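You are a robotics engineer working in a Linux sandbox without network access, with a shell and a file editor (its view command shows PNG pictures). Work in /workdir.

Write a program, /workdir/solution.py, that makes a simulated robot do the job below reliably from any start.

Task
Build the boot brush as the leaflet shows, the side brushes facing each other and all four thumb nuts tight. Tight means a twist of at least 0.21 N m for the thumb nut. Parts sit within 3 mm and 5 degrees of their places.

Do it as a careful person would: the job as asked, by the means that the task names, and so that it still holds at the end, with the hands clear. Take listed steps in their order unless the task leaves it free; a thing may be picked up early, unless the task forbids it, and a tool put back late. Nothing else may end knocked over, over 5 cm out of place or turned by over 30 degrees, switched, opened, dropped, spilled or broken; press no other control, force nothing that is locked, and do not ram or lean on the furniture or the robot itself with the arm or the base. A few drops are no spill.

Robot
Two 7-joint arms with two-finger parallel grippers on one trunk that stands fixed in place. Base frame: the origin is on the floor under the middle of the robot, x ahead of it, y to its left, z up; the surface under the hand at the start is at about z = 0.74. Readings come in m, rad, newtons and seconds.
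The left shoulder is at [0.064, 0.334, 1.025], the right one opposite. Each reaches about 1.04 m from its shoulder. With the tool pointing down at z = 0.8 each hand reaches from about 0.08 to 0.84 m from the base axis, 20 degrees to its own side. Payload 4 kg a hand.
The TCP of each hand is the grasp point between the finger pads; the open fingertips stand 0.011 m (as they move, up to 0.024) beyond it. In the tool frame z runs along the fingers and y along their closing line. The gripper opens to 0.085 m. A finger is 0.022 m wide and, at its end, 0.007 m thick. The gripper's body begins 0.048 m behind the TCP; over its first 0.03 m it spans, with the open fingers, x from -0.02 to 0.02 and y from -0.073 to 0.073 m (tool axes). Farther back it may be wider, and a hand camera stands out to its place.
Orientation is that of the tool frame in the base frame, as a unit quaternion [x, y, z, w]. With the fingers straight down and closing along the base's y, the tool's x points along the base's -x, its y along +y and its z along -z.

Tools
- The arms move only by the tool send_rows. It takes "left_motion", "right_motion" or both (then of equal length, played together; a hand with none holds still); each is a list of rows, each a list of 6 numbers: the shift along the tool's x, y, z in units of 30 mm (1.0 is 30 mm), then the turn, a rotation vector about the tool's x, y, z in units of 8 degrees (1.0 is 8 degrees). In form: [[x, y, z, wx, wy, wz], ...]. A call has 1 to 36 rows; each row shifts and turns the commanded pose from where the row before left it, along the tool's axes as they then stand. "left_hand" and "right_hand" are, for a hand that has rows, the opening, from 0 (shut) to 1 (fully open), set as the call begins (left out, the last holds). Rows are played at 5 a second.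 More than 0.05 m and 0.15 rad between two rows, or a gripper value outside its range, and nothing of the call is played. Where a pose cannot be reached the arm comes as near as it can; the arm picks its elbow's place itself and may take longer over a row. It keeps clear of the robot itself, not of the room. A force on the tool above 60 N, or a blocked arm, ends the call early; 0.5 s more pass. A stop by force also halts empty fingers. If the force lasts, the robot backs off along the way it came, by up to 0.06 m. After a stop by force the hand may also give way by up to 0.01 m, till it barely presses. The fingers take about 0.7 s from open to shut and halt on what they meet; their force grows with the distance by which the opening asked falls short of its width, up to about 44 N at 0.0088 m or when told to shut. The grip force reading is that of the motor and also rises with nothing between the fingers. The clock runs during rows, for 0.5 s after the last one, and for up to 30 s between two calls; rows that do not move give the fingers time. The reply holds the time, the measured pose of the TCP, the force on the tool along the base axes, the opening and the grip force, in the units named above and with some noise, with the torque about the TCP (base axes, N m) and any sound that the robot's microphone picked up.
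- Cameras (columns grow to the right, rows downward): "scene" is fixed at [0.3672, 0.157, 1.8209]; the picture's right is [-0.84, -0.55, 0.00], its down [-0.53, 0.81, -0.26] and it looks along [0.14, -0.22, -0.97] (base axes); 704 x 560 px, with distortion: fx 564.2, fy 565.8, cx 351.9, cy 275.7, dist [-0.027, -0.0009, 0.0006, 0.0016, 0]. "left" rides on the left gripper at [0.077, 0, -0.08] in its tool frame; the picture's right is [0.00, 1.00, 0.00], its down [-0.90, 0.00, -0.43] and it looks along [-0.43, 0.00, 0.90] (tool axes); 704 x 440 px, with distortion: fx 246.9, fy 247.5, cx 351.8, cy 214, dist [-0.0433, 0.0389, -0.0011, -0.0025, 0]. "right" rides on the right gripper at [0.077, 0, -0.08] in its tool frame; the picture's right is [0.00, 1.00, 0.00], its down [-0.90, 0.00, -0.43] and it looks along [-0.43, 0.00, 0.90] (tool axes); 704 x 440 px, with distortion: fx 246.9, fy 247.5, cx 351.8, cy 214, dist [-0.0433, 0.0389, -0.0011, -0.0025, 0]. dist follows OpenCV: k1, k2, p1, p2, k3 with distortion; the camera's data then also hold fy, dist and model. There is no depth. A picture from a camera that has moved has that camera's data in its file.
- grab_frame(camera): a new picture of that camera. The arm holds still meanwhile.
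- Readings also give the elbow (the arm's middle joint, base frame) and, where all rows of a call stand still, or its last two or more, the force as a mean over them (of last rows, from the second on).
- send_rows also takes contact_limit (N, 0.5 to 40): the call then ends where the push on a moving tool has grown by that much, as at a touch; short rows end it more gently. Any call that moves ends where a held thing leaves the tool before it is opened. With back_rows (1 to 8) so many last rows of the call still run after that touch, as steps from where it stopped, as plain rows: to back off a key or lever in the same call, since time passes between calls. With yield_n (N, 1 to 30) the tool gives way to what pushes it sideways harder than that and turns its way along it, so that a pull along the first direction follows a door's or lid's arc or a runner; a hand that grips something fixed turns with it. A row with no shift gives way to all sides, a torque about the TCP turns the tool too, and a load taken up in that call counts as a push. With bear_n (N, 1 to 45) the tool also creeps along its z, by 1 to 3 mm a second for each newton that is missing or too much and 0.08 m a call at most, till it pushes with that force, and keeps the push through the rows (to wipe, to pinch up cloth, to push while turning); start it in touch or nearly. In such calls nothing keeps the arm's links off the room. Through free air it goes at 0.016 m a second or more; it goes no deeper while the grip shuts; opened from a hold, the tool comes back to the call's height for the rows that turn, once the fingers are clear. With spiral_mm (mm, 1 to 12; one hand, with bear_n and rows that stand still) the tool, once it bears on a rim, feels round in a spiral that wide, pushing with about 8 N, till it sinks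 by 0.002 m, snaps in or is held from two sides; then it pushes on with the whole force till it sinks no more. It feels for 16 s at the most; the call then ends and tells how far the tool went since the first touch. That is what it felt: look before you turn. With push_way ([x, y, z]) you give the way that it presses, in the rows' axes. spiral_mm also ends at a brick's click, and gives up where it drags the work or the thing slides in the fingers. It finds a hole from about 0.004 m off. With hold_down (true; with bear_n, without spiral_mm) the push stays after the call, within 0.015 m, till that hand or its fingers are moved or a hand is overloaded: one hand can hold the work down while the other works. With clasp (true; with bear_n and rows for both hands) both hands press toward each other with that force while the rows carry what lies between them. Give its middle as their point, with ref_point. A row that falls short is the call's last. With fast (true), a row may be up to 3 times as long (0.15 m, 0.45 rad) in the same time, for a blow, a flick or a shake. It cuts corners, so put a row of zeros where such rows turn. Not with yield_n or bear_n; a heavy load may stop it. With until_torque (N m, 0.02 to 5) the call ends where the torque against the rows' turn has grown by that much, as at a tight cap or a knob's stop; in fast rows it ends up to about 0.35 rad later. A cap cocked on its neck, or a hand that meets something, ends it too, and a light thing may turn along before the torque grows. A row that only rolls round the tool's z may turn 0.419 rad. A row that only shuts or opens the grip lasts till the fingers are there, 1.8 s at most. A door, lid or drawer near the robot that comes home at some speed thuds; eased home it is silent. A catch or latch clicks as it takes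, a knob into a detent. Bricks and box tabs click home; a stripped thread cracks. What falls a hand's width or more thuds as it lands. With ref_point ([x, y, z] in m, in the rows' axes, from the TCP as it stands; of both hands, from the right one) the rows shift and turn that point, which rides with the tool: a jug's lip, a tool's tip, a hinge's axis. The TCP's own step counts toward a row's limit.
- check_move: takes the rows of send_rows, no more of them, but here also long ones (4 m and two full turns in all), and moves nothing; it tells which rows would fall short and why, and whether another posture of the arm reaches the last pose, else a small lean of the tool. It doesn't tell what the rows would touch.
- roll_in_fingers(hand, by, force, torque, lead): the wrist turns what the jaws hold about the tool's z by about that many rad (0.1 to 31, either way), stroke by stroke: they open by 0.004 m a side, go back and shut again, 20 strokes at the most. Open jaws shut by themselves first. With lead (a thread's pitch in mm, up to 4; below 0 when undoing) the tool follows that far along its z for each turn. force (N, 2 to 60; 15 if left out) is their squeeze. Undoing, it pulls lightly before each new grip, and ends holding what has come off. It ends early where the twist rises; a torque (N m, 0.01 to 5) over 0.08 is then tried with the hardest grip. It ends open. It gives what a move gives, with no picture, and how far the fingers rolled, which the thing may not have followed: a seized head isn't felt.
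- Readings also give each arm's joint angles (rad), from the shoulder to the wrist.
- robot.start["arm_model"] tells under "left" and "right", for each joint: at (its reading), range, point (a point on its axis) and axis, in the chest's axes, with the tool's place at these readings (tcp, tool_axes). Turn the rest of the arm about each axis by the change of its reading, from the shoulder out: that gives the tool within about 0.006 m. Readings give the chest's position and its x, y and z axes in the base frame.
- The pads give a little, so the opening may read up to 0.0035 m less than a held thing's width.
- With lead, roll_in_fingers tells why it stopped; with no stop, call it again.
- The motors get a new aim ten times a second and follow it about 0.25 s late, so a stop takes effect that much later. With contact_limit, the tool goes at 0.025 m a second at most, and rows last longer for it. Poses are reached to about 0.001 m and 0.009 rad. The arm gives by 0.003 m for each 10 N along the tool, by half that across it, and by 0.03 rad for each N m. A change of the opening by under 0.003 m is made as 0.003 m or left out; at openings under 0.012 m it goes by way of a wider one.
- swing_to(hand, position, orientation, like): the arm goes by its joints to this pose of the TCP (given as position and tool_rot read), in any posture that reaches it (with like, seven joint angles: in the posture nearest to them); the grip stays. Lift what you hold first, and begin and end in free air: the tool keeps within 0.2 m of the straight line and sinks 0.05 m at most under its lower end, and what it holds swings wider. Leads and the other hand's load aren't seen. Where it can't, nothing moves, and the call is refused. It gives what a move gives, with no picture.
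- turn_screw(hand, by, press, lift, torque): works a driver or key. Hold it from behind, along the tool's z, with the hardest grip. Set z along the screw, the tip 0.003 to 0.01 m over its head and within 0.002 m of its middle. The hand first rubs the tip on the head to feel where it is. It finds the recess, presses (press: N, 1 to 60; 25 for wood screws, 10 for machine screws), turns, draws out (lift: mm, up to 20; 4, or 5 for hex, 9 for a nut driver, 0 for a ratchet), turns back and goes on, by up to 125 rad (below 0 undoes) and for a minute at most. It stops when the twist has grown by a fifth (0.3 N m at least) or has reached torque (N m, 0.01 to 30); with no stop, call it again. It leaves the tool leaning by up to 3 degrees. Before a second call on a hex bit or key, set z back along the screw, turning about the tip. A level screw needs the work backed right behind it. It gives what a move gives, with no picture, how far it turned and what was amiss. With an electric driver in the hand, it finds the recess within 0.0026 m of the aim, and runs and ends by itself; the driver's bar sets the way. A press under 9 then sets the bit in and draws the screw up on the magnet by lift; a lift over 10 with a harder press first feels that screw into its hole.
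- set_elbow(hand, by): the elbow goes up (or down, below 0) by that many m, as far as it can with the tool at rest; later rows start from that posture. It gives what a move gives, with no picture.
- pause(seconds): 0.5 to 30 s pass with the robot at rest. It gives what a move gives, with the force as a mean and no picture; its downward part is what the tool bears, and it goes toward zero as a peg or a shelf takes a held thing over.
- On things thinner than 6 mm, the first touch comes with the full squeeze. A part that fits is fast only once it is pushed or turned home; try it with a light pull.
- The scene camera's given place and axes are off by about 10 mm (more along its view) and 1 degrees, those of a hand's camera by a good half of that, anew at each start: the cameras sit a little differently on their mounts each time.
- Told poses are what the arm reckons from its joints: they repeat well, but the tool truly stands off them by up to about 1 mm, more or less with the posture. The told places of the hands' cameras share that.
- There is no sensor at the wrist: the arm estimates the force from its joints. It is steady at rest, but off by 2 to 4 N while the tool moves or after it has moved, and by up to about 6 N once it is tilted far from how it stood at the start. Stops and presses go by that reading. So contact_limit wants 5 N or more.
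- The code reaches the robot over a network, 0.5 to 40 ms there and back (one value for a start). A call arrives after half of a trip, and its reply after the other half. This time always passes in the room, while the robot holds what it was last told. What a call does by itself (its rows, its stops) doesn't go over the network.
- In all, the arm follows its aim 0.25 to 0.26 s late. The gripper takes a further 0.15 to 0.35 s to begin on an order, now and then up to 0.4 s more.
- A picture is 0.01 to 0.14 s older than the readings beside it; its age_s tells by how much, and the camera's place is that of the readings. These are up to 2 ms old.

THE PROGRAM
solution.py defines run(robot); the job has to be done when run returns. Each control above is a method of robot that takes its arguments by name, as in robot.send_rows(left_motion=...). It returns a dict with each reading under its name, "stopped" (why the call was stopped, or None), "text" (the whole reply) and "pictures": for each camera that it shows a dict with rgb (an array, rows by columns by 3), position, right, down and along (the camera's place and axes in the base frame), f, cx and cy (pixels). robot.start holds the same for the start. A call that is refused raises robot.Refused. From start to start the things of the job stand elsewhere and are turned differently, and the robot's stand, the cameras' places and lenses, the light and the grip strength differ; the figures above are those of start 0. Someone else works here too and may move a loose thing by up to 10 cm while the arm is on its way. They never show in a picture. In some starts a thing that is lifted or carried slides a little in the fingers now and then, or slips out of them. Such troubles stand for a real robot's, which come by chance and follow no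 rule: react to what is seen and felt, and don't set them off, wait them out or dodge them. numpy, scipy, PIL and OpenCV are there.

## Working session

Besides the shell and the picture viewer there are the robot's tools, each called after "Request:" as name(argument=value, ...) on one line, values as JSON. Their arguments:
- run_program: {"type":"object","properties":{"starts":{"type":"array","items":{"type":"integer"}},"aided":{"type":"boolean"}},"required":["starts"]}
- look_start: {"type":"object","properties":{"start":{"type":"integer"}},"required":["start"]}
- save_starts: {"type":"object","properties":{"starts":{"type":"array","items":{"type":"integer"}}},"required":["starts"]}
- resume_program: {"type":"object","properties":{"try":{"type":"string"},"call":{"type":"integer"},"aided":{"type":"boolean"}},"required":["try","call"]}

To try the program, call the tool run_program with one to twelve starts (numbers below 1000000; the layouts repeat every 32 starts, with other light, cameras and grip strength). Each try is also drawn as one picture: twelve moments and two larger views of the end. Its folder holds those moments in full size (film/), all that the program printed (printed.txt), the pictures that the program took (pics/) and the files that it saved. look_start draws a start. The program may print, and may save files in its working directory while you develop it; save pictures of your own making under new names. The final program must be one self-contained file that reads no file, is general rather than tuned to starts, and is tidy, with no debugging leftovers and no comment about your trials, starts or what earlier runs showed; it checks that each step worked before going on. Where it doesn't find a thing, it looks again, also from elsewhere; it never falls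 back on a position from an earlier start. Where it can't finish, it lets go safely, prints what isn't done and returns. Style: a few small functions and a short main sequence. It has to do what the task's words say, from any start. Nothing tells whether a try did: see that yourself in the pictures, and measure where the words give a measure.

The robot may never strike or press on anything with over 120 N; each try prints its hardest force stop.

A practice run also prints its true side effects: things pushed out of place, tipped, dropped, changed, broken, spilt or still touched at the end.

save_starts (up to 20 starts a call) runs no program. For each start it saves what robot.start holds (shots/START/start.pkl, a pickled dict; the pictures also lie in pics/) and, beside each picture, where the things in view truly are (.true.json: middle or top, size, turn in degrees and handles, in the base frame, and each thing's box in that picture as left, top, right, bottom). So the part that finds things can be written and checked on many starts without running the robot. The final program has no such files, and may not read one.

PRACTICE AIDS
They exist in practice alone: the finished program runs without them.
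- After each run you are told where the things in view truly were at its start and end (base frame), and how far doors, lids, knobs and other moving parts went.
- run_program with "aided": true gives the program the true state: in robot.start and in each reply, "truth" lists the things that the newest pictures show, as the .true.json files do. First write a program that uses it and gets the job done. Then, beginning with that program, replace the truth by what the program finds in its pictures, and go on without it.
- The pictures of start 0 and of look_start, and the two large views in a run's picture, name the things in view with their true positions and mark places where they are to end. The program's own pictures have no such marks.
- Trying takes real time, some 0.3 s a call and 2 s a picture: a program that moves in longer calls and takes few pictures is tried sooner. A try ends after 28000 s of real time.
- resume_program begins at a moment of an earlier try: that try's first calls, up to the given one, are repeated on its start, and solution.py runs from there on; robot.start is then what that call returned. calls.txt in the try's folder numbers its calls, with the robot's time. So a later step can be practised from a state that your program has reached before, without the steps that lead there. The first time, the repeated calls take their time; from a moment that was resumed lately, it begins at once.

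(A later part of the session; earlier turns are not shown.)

Request:
run_program(starts=[227,230,231,239,245,246,248,249,251,253,232,225], aided=true)

```text
start 227: the program ran to its end; ended at 539 s after 259 calls; force stops 0; side effects: none; picture: runs/023_start227/film.png
truly, at the start (base frame, m): boot brush base middle [0.599, -0.05, 0.79], turned -90.0 degrees; sole brush middle [0.48, 0.319, 0.759], turned 139.0 degrees; sole brush middle [0.472, 0.184, 0.759], turned -68.0 degrees; sole brush middle [0.704, 0.263, 0.759], turned 92.0 degrees; mud bar middle [0.815, 0.185, 0.771], turned -60.0 degrees; side brush middle [0.667, 0.144, 0.76], turned 78.0 degrees; side brush middle [0.612, -0.312, 0.76], turned -170.0 degrees; post spacer middle [0.795, -0.086, 0.757], turned -132.0 degrees; post spacer middle [0.441, -0.327, 0.757], turned -39.0 degrees; post spacer middle [0.498, -0.472, 0.757], turned -73.0 degrees; post spacer middle [0.513, -0.415, 0.757], turned -168.0 degrees; thumb nut middle [0.47, -0.25, 0.748], turned 38.0 degrees; thumb nut middle [0.778, -0.358, 0.748], turned -123.0 degrees; thumb nut middle [0.571, -0.525, 0.748], turned -34.0 degrees; thumb nut middle [0.735, -0.232, 0.748], turned 94.0 degrees; bar block middle [0.815, 0.185, 0.753], turned 30.0 degrees
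truly, at the end (base frame, m):

start 230: the program ran to its end; ended at 705 s after 328 calls; force stops 0; side effects: bb nut2 on the floor; bb nut1 was dropped, not set down; bb nut2 was dropped, not set down; bb side0 was dropped, not set down; picture: runs/023_start230/film.png
truly, at the start (base frame, m): boot brush base middle [0.581, -0.162, 0.79], turned -106.0 degrees; sole brush middle [0.509, 0.125, 0.759], turned 169.0 degrees; sole brush middle [0.499, 0.253, 0.759], turned -138.0 degrees; sole brush middle [0.84, 0.19, 0.759], turned 66.0 degrees; mud bar middle [0.634, 0.225, 0.771], turned -108.0 degrees; side brush middle [0.685, 0.041, 0.76], turned -91.0 degrees; side brush middle [0.513, -0.368, 0.76], turned 83.0 degrees; post spacer middle [0.524, -0.485, 0.757], turned -80.0 degrees; post spacer middle [0.384, -0.438, 0.757], turned -154.0 degrees; post spacer middle [0.393, -0.371, 0.757], turned -160.0 degrees; post spacer middle [0.385, -0.321, 0.757], turned -134.0 degrees; thumb nut middle [0.743, -0.519, 0.748], turned -10.0 degrees; thumb nut middle [0.694, -0.385, 0.748], turned -70.0 degrees; thumb nut middle [0.436, -0.451, 0.748], turned 164.0 degrees; thumb nut middle [0.719, -0.601, 0.748], turned -169.0 degrees
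truly, at the end (base frame, m): boot brush base middle [0.581, -0.162, 0.79], turned -106.0 degrees; sole brush middle [0.599, -0.167, 0.774], turned -106.0 degrees; sole brush middle [0.54, -0.15, 0.773], turned 74.0 degrees; sole brush middle [0.659, -0.185, 0.774], turned 74.0 degrees; mud bar middle [0.49, -0.136, 0.777], turned 74.0 degrees; side brush middle [0.644, 0.022, 0.767], turned 139.0 degrees; side brush middle [0.566, -0.226, 0.805], turned -106.0 degrees; post spacer middle [0.563, -0.053, 0.771], turned -2.0 degrees; post spacer middle [0.507, -0.245, 0.771], turned -95.0 degrees; post spacer middle [0.678, -0.087, 0.771], turned 64.0 degrees; post spacer middle [0.622, -0.279, 0.771], turned -106.0 degrees; thumb nut middle [0.678, -0.086, 0.845], turned 68.0 degrees; thumb nut middle [0.629, -0.177, 0.797], turned 10.0 degrees; thumb nut middle [0.719, -0.601, 0.748], turned -169.0 degrees

start 231: the program ran to its end; ended at 649 s after 289 calls; force stops 0; side effects: none; picture: runs/023_start231/film.png
truly, at the start (base frame, m): boot brush base middle [0.551, -0.101, 0.79], turned -91.0 degrees; sole brush middle [0.408, 0.182, 0.759], turned -70.0 degrees; sole brush middle [0.429, 0.341, 0.759], turned 10.0 degrees; sole brush middle [0.543, 0.197, 0.759], turned -68.0 degrees; mud bar middle [0.683, 0.255, 0.771], turned -111.0 degrees; side brush middle [0.579, 0.083, 0.76], turned 83.0 degrees; side brush middle [0.557, -0.338, 0.76], turned -95.0 degrees; post spacer middle [0.448, -0.265, 0.757], turned -43.0 degrees; post spacer middle [0.582, -0.423, 0.757], turned 61.0 degrees; post spacer middle [0.719, -0.425, 0.757], turned -29.0 degrees; post spacer middle [0.411, -0.505, 0.757], turned -143.0 degrees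; thumb nut middle [0.716, -0.26, 0.748], turned 57.0 degrees; thumb nut middle [0.41, -0.401, 0.748], turned 112.0 degrees; thumb nut middle [0.508, -0.458, 0.748], turned -58.0 degrees; thumb nut middle [0.534, -0.588, 0.748], turned -135.0 degrees; boot brush leaflet middle [0.881, 0.001, 0.873], turned -80.0 degrees
truly, at the end (base frame, m): boot brush base middle [0.551, -0.101, 0.79], turned -91.0 degrees; sole brush middle [0.508, -0.101, 0.774], turned -91.0 degrees; sole brush middle [0.57, -0.102, 0.773], turned -90.0 degrees; sole brush middle [0.632, -0.103, 0.773], turned -91.0 degrees; mud bar middle [0.478, -0.081, 0.774], turned -92.0 degrees; side brush middle [0.566, -0.026, 0.819], turned 69.0 degrees; side brush middle [0.554, -0.091, 0.813], turned -88.0 degrees; post spacer middle [0.502, -0.201, 0.771], turned -72.0 degrees; post spacer middle [0.582, -0.423, 0.757], turned 61.0 degrees; post spacer middle [0.719, -0.425, 0.757], turned -29.0 degrees; post spacer middle [0.47, -0.202, 0.771], turned -119.0 degrees; thumb nut middle [0.716, -0.26, 0.748], turned 57.0 degrees; thumb nut middle [0.41, -0.401, 0.748], turned 112.0 degrees; thumb nut middle [0.504, -0.149, 0.802], turned -34.0 degrees; thumb nut middle [0.502, -0.201, 0.845], turned -104.0 degrees; boot brush leaflet middle [0.881, 0.001, 0.873], turned -80.0 degrees

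start 239: the program ran to its end; ended at 659 s after 315 calls; force stops 0; side effects: none; picture: runs/023_start239/film.png
truly, at the start (base frame, m): boot brush base middle [0.562, -0.099, 0.79], turned -17.0 degrees; sole brush middle [0.443, 0.327, 0.759], turned 49.0 degrees; sole brush middle [0.554, 0.233, 0.759], turned -119.0 degrees; sole brush middle [0.421, 0.165, 0.759], turned 80.0 degrees; mud bar middle [0.744, 0.147, 0.771], turned -89.0 degrees; side brush middle [0.561, 0.097, 0.76], turned -92.0 degrees; side brush middle [0.558, -0.351, 0.76], turned -89.0 degrees; post spacer middle [0.375, -0.123, 0.757], turned 40.0 degrees; post spacer middle [0.428, -0.419, 0.757], turned -4.0 degrees; post spacer middle [0.575, -0.472, 0.757], turned 143.0 degrees; post spacer middle [0.528, -0.453, 0.757], turned -153.0 degrees; thumb nut middle [0.452, -0.487, 0.748], turned 88.0 degrees; thumb nut middle [0.627, -0.446, 0.748], turned 177.0 degrees; thumb nut middle [0.397, -0.479, 0.748], turned 111.0 degrees; thumb nut middle [0.731, -0.342, 0.748], turned -48.0 degrees
truly, at the end (base frame, m): boot brush base middle [0.562, -0.099, 0.79], turned -17.0 degrees; sole brush middle [0.549, -0.141, 0.773], turned -18.0 degrees; sole brush middle [0.587, -0.023, 0.773], turned 163.0 degrees; sole brush middle [0.568, -0.081, 0.773], turned -17.0 degrees; mud bar middle [0.534, -0.19, 0.777], turned -18.0 degrees; side brush middle [0.647, -0.113, 0.809], turned 163.0 degrees; side brush middle [0.485, -0.062, 0.809], turned -17.0 degrees; post spacer middle [0.452, -0.115, 0.771], turned 38.0 degrees; post spacer middle [0.643, -0.175, 0.772], turned -161.0 degrees; thumb nut middle [0.472, -0.217, 0.748], turned 129.0 degrees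; thumb nut middle [0.584, -0.119, 0.777], turned -108.0 degrees; thumb nut middle [0.679, -0.061, 0.845], turned 131.0 degrees; thumb nut middle [0.731, -0.342, 0.748], turned -48.0 degrees

start 245: the program ran to its end; ended at 614 s after 299 calls; force stops 0; side effects: none; picture: runs/023_start245/film.png
truly, at the start (base frame, m): boot brush base middle [0.549, -0.05, 0.79], turned -90.0 degrees; sole brush middle [0.419, 0.409, 0.759], turned 127.0 degrees; sole brush middle [0.652, 0.339, 0.759], turned 113.0 degrees; sole brush middle [0.445, 0.202, 0.759], turned -126.0 degrees; mud bar middle [0.594, 0.179, 0.771], turned -59.0 degrees; side brush middle [0.745, 0.039, 0.76], turned -153.0 degrees; side brush middle [0.517, -0.254, 0.76], turned -78.0 degrees; post spacer middle [0.378, -0.207, 0.757], turned 96.0 degrees; post spacer middle [0.541, -0.448, 0.757], turned -23.0 degrees; post spacer middle [0.663, -0.357, 0.757], turned 2.0 degrees; post spacer middle [0.406, -0.08, 0.757], turned -168.0 degrees; thumb nut middle [0.774, -0.201, 0.748], turned -51.0 degrees; thumb nut middle [0.436, -0.495, 0.748], turned -45.0 degrees; thumb nut middle [0.488, -0.397, 0.748], turned 92.0 degrees; thumb nut middle [0.761, -0.319, 0.748], turned -148.0 degrees; bar block middle [0.594, 0.179, 0.753], turned 31.0 degrees
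truly, at the end (base frame, m): boot brush base middle [0.549, -0.05, 0.79], turned -90.0 degrees; sole brush middle [0.629, -0.05, 0.773], turned 91.0 degrees; sole brush middle [0.505, -0.05, 0.773], turned 90.0 degrees; sole brush middle [0.568, -0.049, 0.773], turned -90.0 degrees; mud bar middle [0.453, -0.049, 0.777], turned -90.0 degrees; side brush middle [0.726, 0.044, 0.76], turned -156.0 degrees; side brush middle [0.581, -0.195, 0.779], turned 90.0 degrees; post spacer middle [0.5, -0.15, 0.771], turned 112.0 degrees; post spacer middle [0.603, -0.33, 0.751], turned 52.0 degrees; post spacer middle [0.64, -0.14, 0.771], turned 29.0 degrees; post spacer middle [0.5, 0.05, 0.771], turned -169.0 degrees; thumb nut middle [0.774, -0.201, 0.748], turned -51.0 degrees; thumb nut middle [0.667, -0.182, 0.755], turned 68.0 degrees; thumb nut middle [0.5, -0.043, 0.801], turned 116.0 degrees; thumb nut middle [0.761, -0.319, 0.748], turned -148.0 degrees

start 246: the program ran to its end; ended at 559 s after 249 calls; force stops 0; side effects: none; picture: runs/023_start246/film.png
truly, at the start (base frame, m): boot brush base middle [0.509, -0.029, 0.79], turned 3.0 degrees; sole brush middle [0.432, 0.313, 0.759], turned 124.0 degrees; sole brush middle [0.528, 0.244, 0.759], turned 91.0 degrees; sole brush middle [0.625, 0.355, 0.759], turned -7.0 degrees; mud bar middle [0.809, 0.229, 0.771], turned -106.0 degrees; side brush middle [0.556, 0.141, 0.76], turned -87.0 degrees; side brush middle [0.614, -0.228, 0.76], turned -64.0 degrees; post spacer middle [0.635, -0.367, 0.757], turned -28.0 degrees; post spacer middle [0.466, -0.36, 0.757], turned -80.0 degrees; post spacer middle [0.536, -0.418, 0.757], turned -176.0 degrees; post spacer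 middle [0.402, -0.249, 0.757], turned 150.0 degrees; thumb nut middle [0.407, -0.459, 0.748], turned 33.0 degrees; thumb nut middle [0.736, -0.257, 0.748], turned 21.0 degrees; thumb nut middle [0.696, 0.0, 0.748], turned 23.0 degrees; thumb nut middle [0.463, -0.289, 0.748], turned -144.0 degrees; bar block middle [0.809, 0.229, 0.753], turned -16.0 degrees
truly, at the end (base frame, m): boot brush base middle [0.509, -0.029, 0.79], turned 3.0 degrees; sole brush middle [0.512, -0.072, 0.773], turned -177.0 degrees; sole brush middle [0.51, 0.033, 0.777], turned -177.0 degrees; sole brush middle [0.509, -0.011, 0.773], turned 3.0 degrees; mud bar middle [0.684, 0.048, 0.75], turned -148.0 degrees; side brush middle [0.566, 0.122, 0.766], turned -97.0 degrees; side brush middle [0.583, -0.208, 0.76], turned -86.0 degrees; post spacer middle [0.635, -0.367, 0.757], turned -28.0 degrees; post spacer middle [0.466, -0.36, 0.757], turned -80.0 degrees; post spacer middle [0.435, -0.189, 0.751], turned -138.0 degrees; post spacer middle [0.588, 0.036, 0.765], turned 126.0 degrees; thumb nut middle [0.407, -0.459, 0.748], turned 33.0 degrees; thumb nut middle [0.736, -0.257, 0.748], turned 21.0 degrees; thumb nut middle [0.696, 0.0, 0.748], turned 23.0 degrees; thumb nut middle [0.588, -0.15, 0.755], turned 101.0 degrees; boot brush leaflet middle [0.889, -0.074, 0.873], turned -93.0 degrees

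start 248: the program ran to its end; ended at 137 s after 47 calls; force stops 0; side effects: none; picture: runs/023_start248/film.png
truly, at the start (base frame, m): boot brush base middle [0.711, -0.191, 0.79], turned -90.0 degrees; sole brush middle [0.533, -0.011, 0.759], turned -65.0 degrees; sole brush middle [0.747, 0.104, 0.759], turned -174.0 degrees; sole brush middle [0.593, 0.23, 0.759], turned -63.0 degrees; mud bar middle [0.814, 0.239, 0.771], turned -101.0 degrees; side brush middle [0.694, -0.019, 0.76], turned -89.0 degrees; side brush middle [0.802, -0.429, 0.76], turned 110.0 degrees; post spacer middle [0.503, -0.22, 0.757], turned -11.0 degrees; post spacer middle [0.504, -0.387, 0.757], turned 43.0 degrees; post spacer middle [0.617, -0.384, 0.757], turned -168.0 degrees; post spacer middle [0.662, -0.372, 0.757], turned -164.0 degrees; thumb nut middle [0.52, -0.521, 0.748], turned 88.0 degrees; thumb nut middle [0.672, -0.453, 0.748], turned 88.0 degrees; thumb nut middle [0.871, -0.293, 0.748], turned -75.0 degrees; thumb nut middle [0.49, -0.465, 0.748], turned -115.0 degrees
truly, at the end (base frame, m): boot brush base middle [0.658, -0.211, 0.79], turned -94.0 degrees; sole brush middle [0.533, -0.011, 0.759], turned -65.0 degrees; sole brush middle [0.747, 0.104, 0.759], turned -174.0 degrees; sole brush middle [0.593, 0.23, 0.759], turned -63.0 degrees; mud bar middle [0.814, 0.239, 0.771], turned -101.0 degrees; side brush middle [0.694, -0.019, 0.76], turned -89.0 degrees; side brush middle [0.802, -0.429, 0.76], turned 110.0 degrees; post spacer middle [0.503, -0.22, 0.757], turned -11.0 degrees; post spacer middle [0.504, -0.387, 0.757], turned 43.0 degrees; post spacer middle [0.617, -0.384, 0.757], turned -168.0 degrees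; post spacer middle [0.662, -0.372, 0.757], turned -164.0 degrees; thumb nut middle [0.52, -0.521, 0.748], turned 88.0 degrees; thumb nut middle [0.672, -0.453, 0.748], turned 88.0 degrees; thumb nut middle [0.871, -0.293, 0.748], turned -75.0 degrees; thumb nut middle [0.49, -0.465, 0.748], turned -115.0 degrees; boot brush leaflet middle [1.01, -0.1, 0.873], turned -89.0 degrees
EXC

start 249: the program ran to its end; ended at 625 s after 302 calls; force stops 0; side effects: none; picture: runs/023_start249/film.png
truly, at the start (base frame, m): boot brush base middle [0.548, 0.05, 0.79], turned -90.0 degrees; sole brush middle [0.457, 0.42, 0.759], turned 1.0 degrees; sole brush middle [0.809, 0.326, 0.759], turned 118.0 degrees; sole brush middle [0.731, 0.097, 0.759], turned -73.0 degrees; mud bar middle [0.635, 0.353, 0.771], turned -74.0 degrees; side brush middle [0.509, 0.248, 0.76], turned -89.0 degrees; side brush middle [0.564, -0.198, 0.76], turned 12.0 degrees; post spacer middle [0.441, -0.3, 0.757], turned -45.0 degrees; post spacer middle [0.408, -0.394, 0.757], turned -172.0 degrees; post spacer middle [0.744, -0.075, 0.757], turned -30.0 degrees; post spacer middle [0.379, -0.176, 0.757], turned -73.0 degrees; thumb nut middle [0.666, -0.277, 0.748], turned 73.0 degrees; thumb nut middle [0.597, -0.351, 0.748], turned 55.0 degrees; thumb nut middle [0.39, 0.033, 0.748], turned -134.0 degrees; thumb nut middle [0.812, -0.284, 0.748], turned -138.0 degrees; bar block middle [0.635, 0.353, 0.753], turned 16.0 degrees
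truly, at the end (base frame, m): boot brush base middle [0.548, 0.05, 0.79], turned -90.0 degrees; sole brush middle [0.568, 0.05, 0.773], turned -90.0 degrees; sole brush middle [0.762, 0.344, 0.759], turned 120.0 degrees; sole brush middle [0.505, 0.05, 0.773], turned -90.0 degrees; mud bar middle [0.635, 0.353, 0.771], turned -74.0 degrees; side brush middle [0.56, 0.135, 0.774], turned -90.0 degrees; side brush middle [0.611, -0.105, 0.76], turned 88.0 degrees; post spacer middle [0.412, -0.228, 0.757], turned -45.0 degrees; post spacer middle [0.355, -0.064, 0.751], turned -31.0 degrees; post spacer middle [0.744, -0.075, 0.757], turned -30.0 degrees; post spacer middle [0.62, -0.05, 0.771], turned -6.0 degrees; thumb nut middle [0.666, -0.277, 0.748], turned 73.0 degrees; thumb nut middle [0.601, -0.371, 0.755], turned 11.0 degrees; thumb nut middle [0.141, 0.087, 0.054], turned -136.0 degrees; thumb nut middle [0.812, -0.284, 0.748], turned -138.0 degrees; boot brush leaflet middle [0.905, 0.024, 0.873], turned -83.0 degrees

start 251: the program ran to its end; ended at 723 s after 323 calls; force stops 0; side effects: none; picture: runs/023_start251/film.png
truly, at the start (base frame, m): boot brush base middle [0.596, 0.049, 0.79], turned -91.0 degrees; sole brush middle [0.443, 0.222, 0.759], turned -96.0 degrees; sole brush middle [0.474, 0.4, 0.759], turned -60.0 degrees; sole brush middle [0.824, 0.075, 0.759], turned -138.0 degrees; mud bar middle [0.793, 0.328, 0.771], turned -120.0 degrees; side brush middle [0.632, 0.379, 0.76], turned 53.0 degrees; side brush middle [0.669, -0.272, 0.76], turned -174.0 degrees; post spacer middle [0.87, -0.269, 0.757], turned -81.0 degrees; post spacer middle [0.445, -0.337, 0.757], turned 165.0 degrees; post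 spacer middle [0.465, -0.383, 0.757], turned 85.0 degrees; post spacer middle [0.494, -0.191, 0.757], turned -127.0 degrees; thumb nut middle [0.455, -0.257, 0.748], turned -180.0 degrees; thumb nut middle [0.546, -0.167, 0.748], turned 23.0 degrees; thumb nut middle [0.518, -0.388, 0.748], turned 51.0 degrees; thumb nut middle [0.596, -0.356, 0.748], turned -39.0 degrees; bar block middle [0.793, 0.328, 0.753], turned -30.0 degrees
truly, at the end (base frame, m):

start 253: the program ran to its end; ended at 551 s after 247 calls; force stops 0; side effects: bb spacer2 on the floor; picture: runs/023_start253/film.png
truly, at the start (base frame, m): boot brush base middle [0.532, -0.112, 0.79], turned -101.0 degrees; sole brush middle [0.405, 0.141, 0.759], turned 100.0 degrees; sole brush middle [0.582, 0.105, 0.759], turned -124.0 degrees; sole brush middle [0.514, 0.324, 0.759], turned -10.0 degrees; mud bar middle [0.729, 0.158, 0.771], turned -118.0 degrees; side brush middle [0.744, -0.079, 0.76], turned 3.0 degrees; side brush middle [0.633, -0.527, 0.76], turned 144.0 degrees; post spacer middle [0.699, -0.225, 0.757], turned -75.0 degrees; post spacer middle [0.526, -0.432, 0.757], turned -124.0 degrees; post spacer middle [0.498, -0.323, 0.757], turned -159.0 degrees; post spacer middle [0.792, -0.269, 0.757], turned 71.0 degrees; thumb nut middle [0.446, -0.491, 0.748], turned -81.0 degrees; thumb nut middle [0.471, -0.39, 0.748], turned -57.0 degrees; thumb nut middle [0.749, -0.205, 0.748], turned 117.0 degrees; thumb nut middle [0.69, -0.357, 0.748], turned -61.0 degrees
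truly, at the end (base frame, m): boot brush base middle [0.532, -0.112, 0.79], turned -101.0 degrees; sole brush middle [0.489, -0.104, 0.773], turned 80.0 degrees; sole brush middle [0.55, -0.115, 0.773], turned -101.0 degrees; sole brush middle [0.593, -0.107, 0.779], turned -101.0 degrees; mud bar middle [0.673, 0.07, 0.742], turned -164.0 degrees; side brush middle [0.545, -0.039, 0.806], turned -11.0 degrees; side brush middle [0.563, -0.301, 0.767], turned -115.0 degrees; post spacer middle [0.703, -0.178, 0.751], turned 106.0 degrees; post spacer middle [0.466, -0.201, 0.771], turned -109.0 degrees; post spacer middle [0.25, -0.372, 0.011], turned -51.0 degrees; post spacer middle [0.792, -0.269, 0.757], turned 71.0 degrees; thumb nut middle [0.428, -0.407, 0.748], turned -52.0 degrees; thumb nut middle [0.471, -0.39, 0.748], turned -57.0 degrees; thumb nut middle [0.749, -0.205, 0.748], turned 117.0 degrees; thumb nut middle [0.69, -0.357, 0.748], turned -61.0 degrees; bar block middle [0.731, 0.16, 0.753], turned -27.0 degrees

start 232: the program ran to its end; ended at 819 s after 374 calls; force stops 0; side effects: bb nut0 on the floor; picture: runs/023_start232/film.png
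truly, at the start (base frame, m): boot brush base middle [0.676, 0.003, 0.79], turned 96.0 degrees; sole brush middle [0.623, 0.45, 0.759], turned 56.0 degrees; sole brush middle [0.57, 0.264, 0.759], turned -68.0 degrees; sole brush middle [0.766, 0.336, 0.759], turned 31.0 degrees; mud bar middle [0.873, 0.227, 0.771], turned -71.0 degrees; side brush middle [0.721, 0.207, 0.76], turned -90.0 degrees; side brush middle [0.726, -0.211, 0.76], turned 78.0 degrees; post spacer middle [0.755, -0.338, 0.757], turned 23.0 degrees; post spacer middle [0.605, -0.452, 0.757], turned -148.0 degrees; post spacer middle [0.628, -0.296, 0.757], turned 30.0 degrees; post spacer middle [0.737, -0.289, 0.757], turned 154.0 degrees; thumb nut middle [0.683, -0.366, 0.748], turned -28.0 degrees; thumb nut middle [0.599, -0.198, 0.748], turned 37.0 degrees; thumb nut middle [0.889, -0.018, 0.748], turned -11.0 degrees; thumb nut middle [1.007, -0.305, 0.748], turned -57.0 degrees
truly, at the end (base frame, m): boot brush base middle [0.61, 0.016, 0.79], turned 99.0 degrees; sole brush middle [0.592, 0.014, 0.773], turned -81.0 degrees; sole brush middle [0.654, 0.023, 0.773], turned -81.0 degrees; sole brush middle [0.531, 0.005, 0.773], turned -81.0 degrees; mud bar middle [0.704, 0.057, 0.794], turned -78.0 degrees; side brush middle [0.587, 0.099, 0.809], turned -81.0 degrees; side brush middle [0.606, -0.053, 0.817], turned 98.0 degrees; post spacer middle [0.643, 0.123, 0.772], turned 102.0 degrees; post spacer middle [0.554, -0.093, 0.771], turned -109.0 degrees; post spacer middle [0.673, -0.076, 0.771], turned 54.0 degrees; post spacer middle [0.525, 0.104, 0.771], turned -122.0 degrees; thumb nut middle [0.545, 0.007, 0.801], turned 52.0 degrees; thumb nut middle [0.594,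 0.168, 0.748], turned -46.0 degrees; thumb nut middle [1.007, -0.305, 0.748], turned -57.0 degrees

start 225: the program ran to its end; ended at 702 s after 307 calls; force stops 0; side effects: bb nut2 on the floor; picture: runs/023_start225/film.png
truly, at the start (base frame, m): boot brush base middle [0.579, 0.044, 0.79], turned -170.0 degrees; sole brush middle [0.549, 0.392, 0.759], turned -133.0 degrees; sole brush middle [0.46, 0.334, 0.759], turned 86.0 degrees; sole brush middle [0.675, 0.372, 0.759], turned -84.0 degrees; mud bar middle [0.822, 0.322, 0.771], turned -102.0 degrees; side brush middle [0.618, 0.254, 0.76], turned -99.0 degrees; side brush middle [0.603, -0.192, 0.76], turned 176.0 degrees; post spacer middle [0.776, -0.233, 0.757], turned -127.0 degrees; post spacer middle [0.772, -0.122, 0.757], turned 114.0 degrees; post spacer middle [0.769, 0.059, 0.757], turned -134.0 degrees; post spacer middle [0.538, -0.339, 0.757], turned 162.0 degrees; thumb nut middle [0.764, -0.287, 0.748], turned -141.0 degrees; thumb nut middle [0.47, -0.367, 0.748], turned 120.0 degrees; thumb nut middle [0.685, -0.207, 0.748], turned 100.0 degrees; thumb nut middle [0.633, -0.355, 0.748], turned -60.0 degrees
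truly, at the end (base frame, m):
```

```bash
cd /workdir; ls; ls dev dev/src; wc -l dev/src/*.py; cat dev/build.sh
```

```text
dev
pics
runs
shots
solution.py
start0
dev:
build.sh
corr0R.npy
dbg.py
drop.py
e1.py
e2.py
e3.py
e4.py
e5.py
ex.py
explib.py
geo.py
mkset.py
mont.py
off.py
short.py
sol.py
src
stub.py
t1.py
t10.py
t11.py
t12.py
t13.py
t14.py
t15.py
t16.py
t17.py
t18.py
t19.py
t1b.py
t2.py
t20.py
t21.py
t22.py
t23.py
t24.py
t25.py
t26.py
t27.py
t28.py
t29.py
t3.py
t30.py
t31.py
t32.py
t33.py
t34.py
t35.py
t36.py
t37.py
t38.py
t39.py
t4.py
t40.py
t41.py
t42.py
t5.py
t6.py
t7.py
t8.py
t9.py
trace.py
truth.py

dev/src:
10_geometry.py
20_shapes.py
30_vision.py
40_arm.py
50_plan.py
60_bench.py
70_job.py
   83 dev/src/10_geometry.py
  166 dev/src/20_shapes.py
  351 dev/src/30_vision.py
  173 dev/src/40_arm.py
  117 dev/src/50_plan.py
  135 dev/src/60_bench.py
  275 dev/src/70_job.py
 1300 total
#!/bin/bash
# usage: build.sh [extra files appended]
cd /workdir; cat dev/src/[0-9]*.py > dev/sol.py; cat dev/sol.py "$@" > solution.py; python3 -c "import ast;ast.parse(open('solution.py').read())"
```

```bash
cd /workdir; cat dev/src/10_geometry.py dev/src/20_shapes.py
```

```text
"""Builds the boot brush as its leaflet shows: sole brushes, mud bar, spacers, side brushes, thumb nuts.

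Things are found by fitting their shapes to the hand cameras' pictures, after each camera has been
calibrated on the base plate. Poses are 4 x 4 matrices in metres; shapes are written in millimetres.
"""
from dataclasses import dataclass, replace
from functools import lru_cache
from itertools import product

import cv2
import numpy as np
from scipy.spatial.transform import Rotation

MM = 0.001
DEG = np.pi / 180
TABLE = 0.74
inv = np.linalg.inv
norm = np.linalg.norm


class Setback(Exception):
    """A step did not work; it may be tried again after a new look."""


# ---------------------------------------------------------------- geometry

def pose(position=(0, 0, 0), turn=(0, 0, 0)):
    """The pose with this position and this rotation vector."""
    matrix = np.eye(4)
    matrix[:3, :3] = cv2.Rodrigues(np.array(turn, float))[0]
    matrix[:3, 3] = position
    return matrix


def spin(angle):
    return pose(turn=(0, 0, angle))


def raised(frame, height):
    return pose((0, 0, height)) @ frame


def turn_of(frame):
    return Rotation.from_matrix(frame[:3, :3]).as_rotvec()


def heading(frame):
    return np.arctan2(frame[1, 0], frame[0, 0])


def slant(frame):
    """How far the frame's z axis stands off the upward direction."""
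    return np.arccos(np.clip(frame[2, 2], -1, 1))


def levelled(frame, z):
    return pose((*frame[:2, 3], z)) @ spin(heading(frame))


def is_near(frame, other, distance, angle):
    return norm(frame[:3, 3] - other[:3, 3]) < distance and norm(turn_of(inv(frame) @ other)) < angle


def wrap(angle):
    return (angle + np.pi) % (2 * np.pi) - np.pi


def apply(frame, points):
    return np.asarray(points) @ frame[:3, :3].T + frame[:3, 3]


def unit(vectors):
    return vectors / np.maximum(norm(vectors, axis=-1, keepdims=True), 1e-12)


def nudged(frame, step, pivot):
    """The frame after a shift and a turn (six numbers) along the axes of the pivot."""
    return pivot @ pose(step[:3], step[3:]) @ inv(pivot) @ frame


DOWN = pose(turn=(0, np.pi, 0))


# ---------------------------------------------------------------- shapes

UNSEEN, BLUE, GREEN, WOOD, RUST, BLACK, WHITE, BRASS, STEEL, HOLE = range(10)


class Solid:
    """A convex upright prism of one colour. A HOLE is only the mouth of a bore."""

    def __init__(self, outline, low, high, colour, sharp=True, creased=True):
        outline = np.asarray(outline, float)
        self.colour = colour
        bottom, top = (np.c_[outline, np.full(len(outline), z)] * MM for z in (low, high))
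        self.corners = np.r_[bottom, top]
        up = np.array([0, 0, 1.0])
        sides = unit(np.cross(np.roll(top, -1, 0) - top, up))
        self.normals = np.r_[sides, [up, -up]]
        self.offsets = np.r_[(sides * top).sum(1), high * MM, -low * MM]
        self.edges = []
        for k in range(len(outline) if sharp else 0):
            following = (k + 1) % len(outline)
            self.add_edge(top[k], top[following], sides[k], up, creased)
            if high > low:
                self.add_edge(bottom[k], bottom[following], sides[k], -up, crease=False)
                self.add_edge(bottom[k], top[k], sides[k], sides[k - 1], crease=False)

    def add_edge(self, start, end, face, other_face, crease):
        """Samples an edge: point, direction, both faces' normals, colour, whether it shows as a crease."""
        length = norm(end - start)
        count = int(np.clip(length / (2.5 * MM), 1, 4 + length / (5 * MM)))
        for share in (np.arange(count) + 0.5) / count:
            self.edges.append(np.r_[start + share * (end - start), (end - start) / length,
                                    face, other_face, self.colour, crease])

    def hides(self, points, eye):
        """Which of the points this solid hides from the eye."""
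        depth = self.offsets - 0.2 * MM - points @ self.normals.T
        rate = (eye - points) @ self.normals.T
        crossing = depth / np.where(abs(rate) < 1e-12, 1e-12, rate)
        enter = np.where(rate < 0, crossing, 0).max(1)
        leave = np.where(rate >= 0, crossing, 1).min(1)
        return np.maximum(enter, 0) < np.minimum(leave, 1)


def box(xs, ys, zs, colour=BLACK, sharp=True, creased=True):
    (x0, x1), (y0, y1) = sorted(xs), sorted(ys)
    return Solid([(x0, y0), (x1, y0), (x1, y1), (x0, y1)], *zs, colour, sharp, creased)


def rod(x, y, diameter, zs, colour, sharp=True):
    angles = np.linspace(0, 2 * np.pi, 12 if diameter < 12 else 32, endpoint=False)
    radius = diameter / 2 / np.cos(angles[1] / 2)
    return Solid(np.c_[x + radius * np.cos(angles), y + radius * np.sin(angles)], *zs, colour, sharp)


def bore(x, y, diameter, z):
    return rod(x, y, diameter, (z, z), HOLE)


@dataclass(eq=False)
class Kind:
    """A kind of thing. Its frame lies under its middle, x along its length; the fingers close along y."""
    name: str
    solids: list
    colour: int                 # the colour that gives it away
    period: float               # it looks the same after this turn about z; 0 if it is round
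    count: int = 1
    sides: tuple = (0, 0)       # y of the faces that the fingers take
    tip_height: float = 0       # of the fingertips over its underside
    grip_offsets: tuple = (0,)  # where along x it may be taken
    entry: float = 0            # how far it slides down its pins, posts or slots
    rolls: tuple = (0,)         # the turns about x, in degrees, at which it rests on the table

    def __post_init__(self):
        self.edges = np.array([edge for solid in self.solids for edge in solid.edges])
        self.corners = np.concatenate([solid.corners for solid in self.solids])
        self.middle = (self.corners.min(0) + self.corners.max(0)) / 2
        self.size = np.ptp(self.corners, axis=0)
        self.width = (self.sides[1] - self.sides[0]) * MM

    def resting(self, middle, angle, roll):
        """The pose in which it rests on the table, with its middle at this place and with this heading."""
        frame = spin(angle) @ pose(turn=(roll * DEG, 0, 0))
        frame[:3, 3] = *(middle[:2] - apply(frame, self.middle)[:2]), TABLE - apply(frame, self.corners)[:, 2].min()
        return frame


PLATE = 13.7
PINS = list(product((-62, 0, 62), (-36, 36)))
POSTS = list(product((-66.9, 53.1), (-100, 100)))
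SLOT = -114

BASE = Kind("base", [box((-129.4, 92.7), (-124.5, 124.5), (0, 12.5), GREEN)]
            + [rod(x, y, 6.4, (22.8, 23.8), WHITE) for x, y in PINS]
            + [rod(x, y, 7.5, (PLATE, 88.5), GREEN) for x, y in POSTS]
            + [rod(x, y, 7.5, (88.5, 96.7), WHITE) for x, y in POSTS]
            + [rod(x, y, 6, (96.7, 101), WHITE) for x, y in POSTS]
            + [box((SLOT - 8.3, SLOT + 8.3), (58.1 * s, 77.6 * s), (PLATE, 41.3), GREEN) for s in (-1, 1)],
            GREEN, 2 * np.pi)
SOLE = Kind("sole brush", [box((-55, 55), (-18, 18), (0, 15), WOOD, creased=False)]
            + [box((-51, 51), (y - 2.9, y + 2.9), (15, 39), BLACK, sharp=False) for y in (-13.2, -4.4, 4.4, 13.2)],
            BLACK, np.pi, 3, (-18, 18), 3, (0, -15, 15), 10)
BAR = Kind("mud bar", [box((-70, 70), (-2, 2), (8, 53), STEEL, creased=False), box((-69.1, 69.1), (-1.1, 1.1), (54, 54), STEEL)],
           STEEL, np.pi, 1, (-2, 2), 34, (0, -20, 20, -40, 40), 28)
BLOCK = Kind("bar block", [box((-40, 40), (-28, 28), (0, 8), WOOD), box((-40, 40), (-12, 12), (8, 26), WOOD)], WOOD, np.pi)
RACK = replace(BAR, solids=BLOCK.solids + BAR.solids, colour=WOOD)      # the mud bar as it stands in its block
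SPACER = Kind("spacer", [rod(0, 0, 22, (0.6, 34.4), WHITE), rod(0, 0, 20, (0, 0.6), WHITE, sharp=False), bore(0, 0, 8.7, 34.4)],
              WHITE, 0, 4, (-11, 11), 22, (0,), 87.3)
SIDE = Kind("side brush", [box((-85, 85), (-13, 13), (0, 40), WOOD),
                           box((-78, 78), (13, 42), (3, 37), RUST, sharp=False),
                           bore(-60, 0, 9.2, 40), bore(60, 0, 9.2, 40)],
            RUST, 2 * np.pi, 2, (-13, 42), 18, (0, -20, 20), 52.3, (0, -6))
NUT = Kind("thumb nut", [rod(0, 0, 29, (5.4, 16.5), BRASS), rod(0, 0, 16, (0, 5.4), BRASS, sharp=False), bore(0, 0, 8.6, 16.5)],
           BRASS, 0, 4, (-15, 15), 4, (0,), 12.3)


SEATS = ([(SOLE, pose((x * MM, 0, PLATE * MM)) @ spin(np.pi / 2)) for x in (0, -62, 62)]
         + [(BAR, pose((SLOT * MM, 0, (PLATE - 8) * MM)) @ spin(np.pi / 2))]
         + [(SPACER, pose(np.multiply((x, y, PLATE), MM))) for x, y in POSTS]
         + [(SIDE, pose(np.multiply((-6.9, y, PLATE + 35), MM)) @ spin(turn)) for y, turn in ((-100, 0), (100, np.pi))]
         + [(NUT, pose(np.multiply((x, y, PLATE + 75), MM))) for x, y in POSTS])


def fingertip(width):
    """How far the fingertips stand beyond the TCP at this opening."""
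    return np.sqrt((57.1 * MM) ** 2 - (width / 2 - 4.9 * MM) ** 2) - 31.8 * MM


def fingers(width):
    """The fingers and their links at this opening, as boxes in the tool frame."""
    half, tip = width / 2 / MM, fingertip(width) / MM
    solids = [box((-20, 20), (-half - 33, half + 33), (-78, -48), sharp=False)]
    for s in (-1, 1):
        solids += [box((-11, 11), (s * half, s * (half + 7.5)), (tip - 7, tip), sharp=False),
                   box((-11, 11), (s * half, s * (half + 13.5)), (tip - 38, tip - 7), sharp=False),
                   box((-18, 18), (s * half * 0.7, s * (half + 31)), (-48, tip - 39), sharp=False)]
    return solids


HAND_BODY = [box((-20, 20), (-72, 72), (-95, -62), sharp=False), rod(0, 0, 84, (-310, -98), BLACK, sharp=False),
             box((40, 100), (-18, 18), (-120, -80), sharp=False), box((-58, -30), (-18, 18), (-120, -82), sharp=False),
             box((35, 86), (-47, 47), (-172, -134), sharp=False)]


@lru_cache
def hand_points(width):
    """Points all over the hand at this opening, in the tool frame."""
    points = []
    for solid in fingers(width) + HAND_BODY:
        low, high = solid.corners.min(0), solid.corners.max(0)
        axes = [np.linspace(a, b, int((b - a) / (9 * MM)) + 2) for a, b in zip(low, high)]
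        lattice = np.stack(np.meshgrid(*axes), -1).reshape(-1, 3)
        depth = (solid.offsets - lattice @ solid.normals.T).min(1)
        points.append(lattice[abs(depth) < 3 * MM])
    return np.concatenate(points)


@dataclass(eq=False)
class Thing:
    kind: Kind
    pose: np.ndarray

    @property
    def middle(self):
        return apply(self.pose, self.kind.middle)
```

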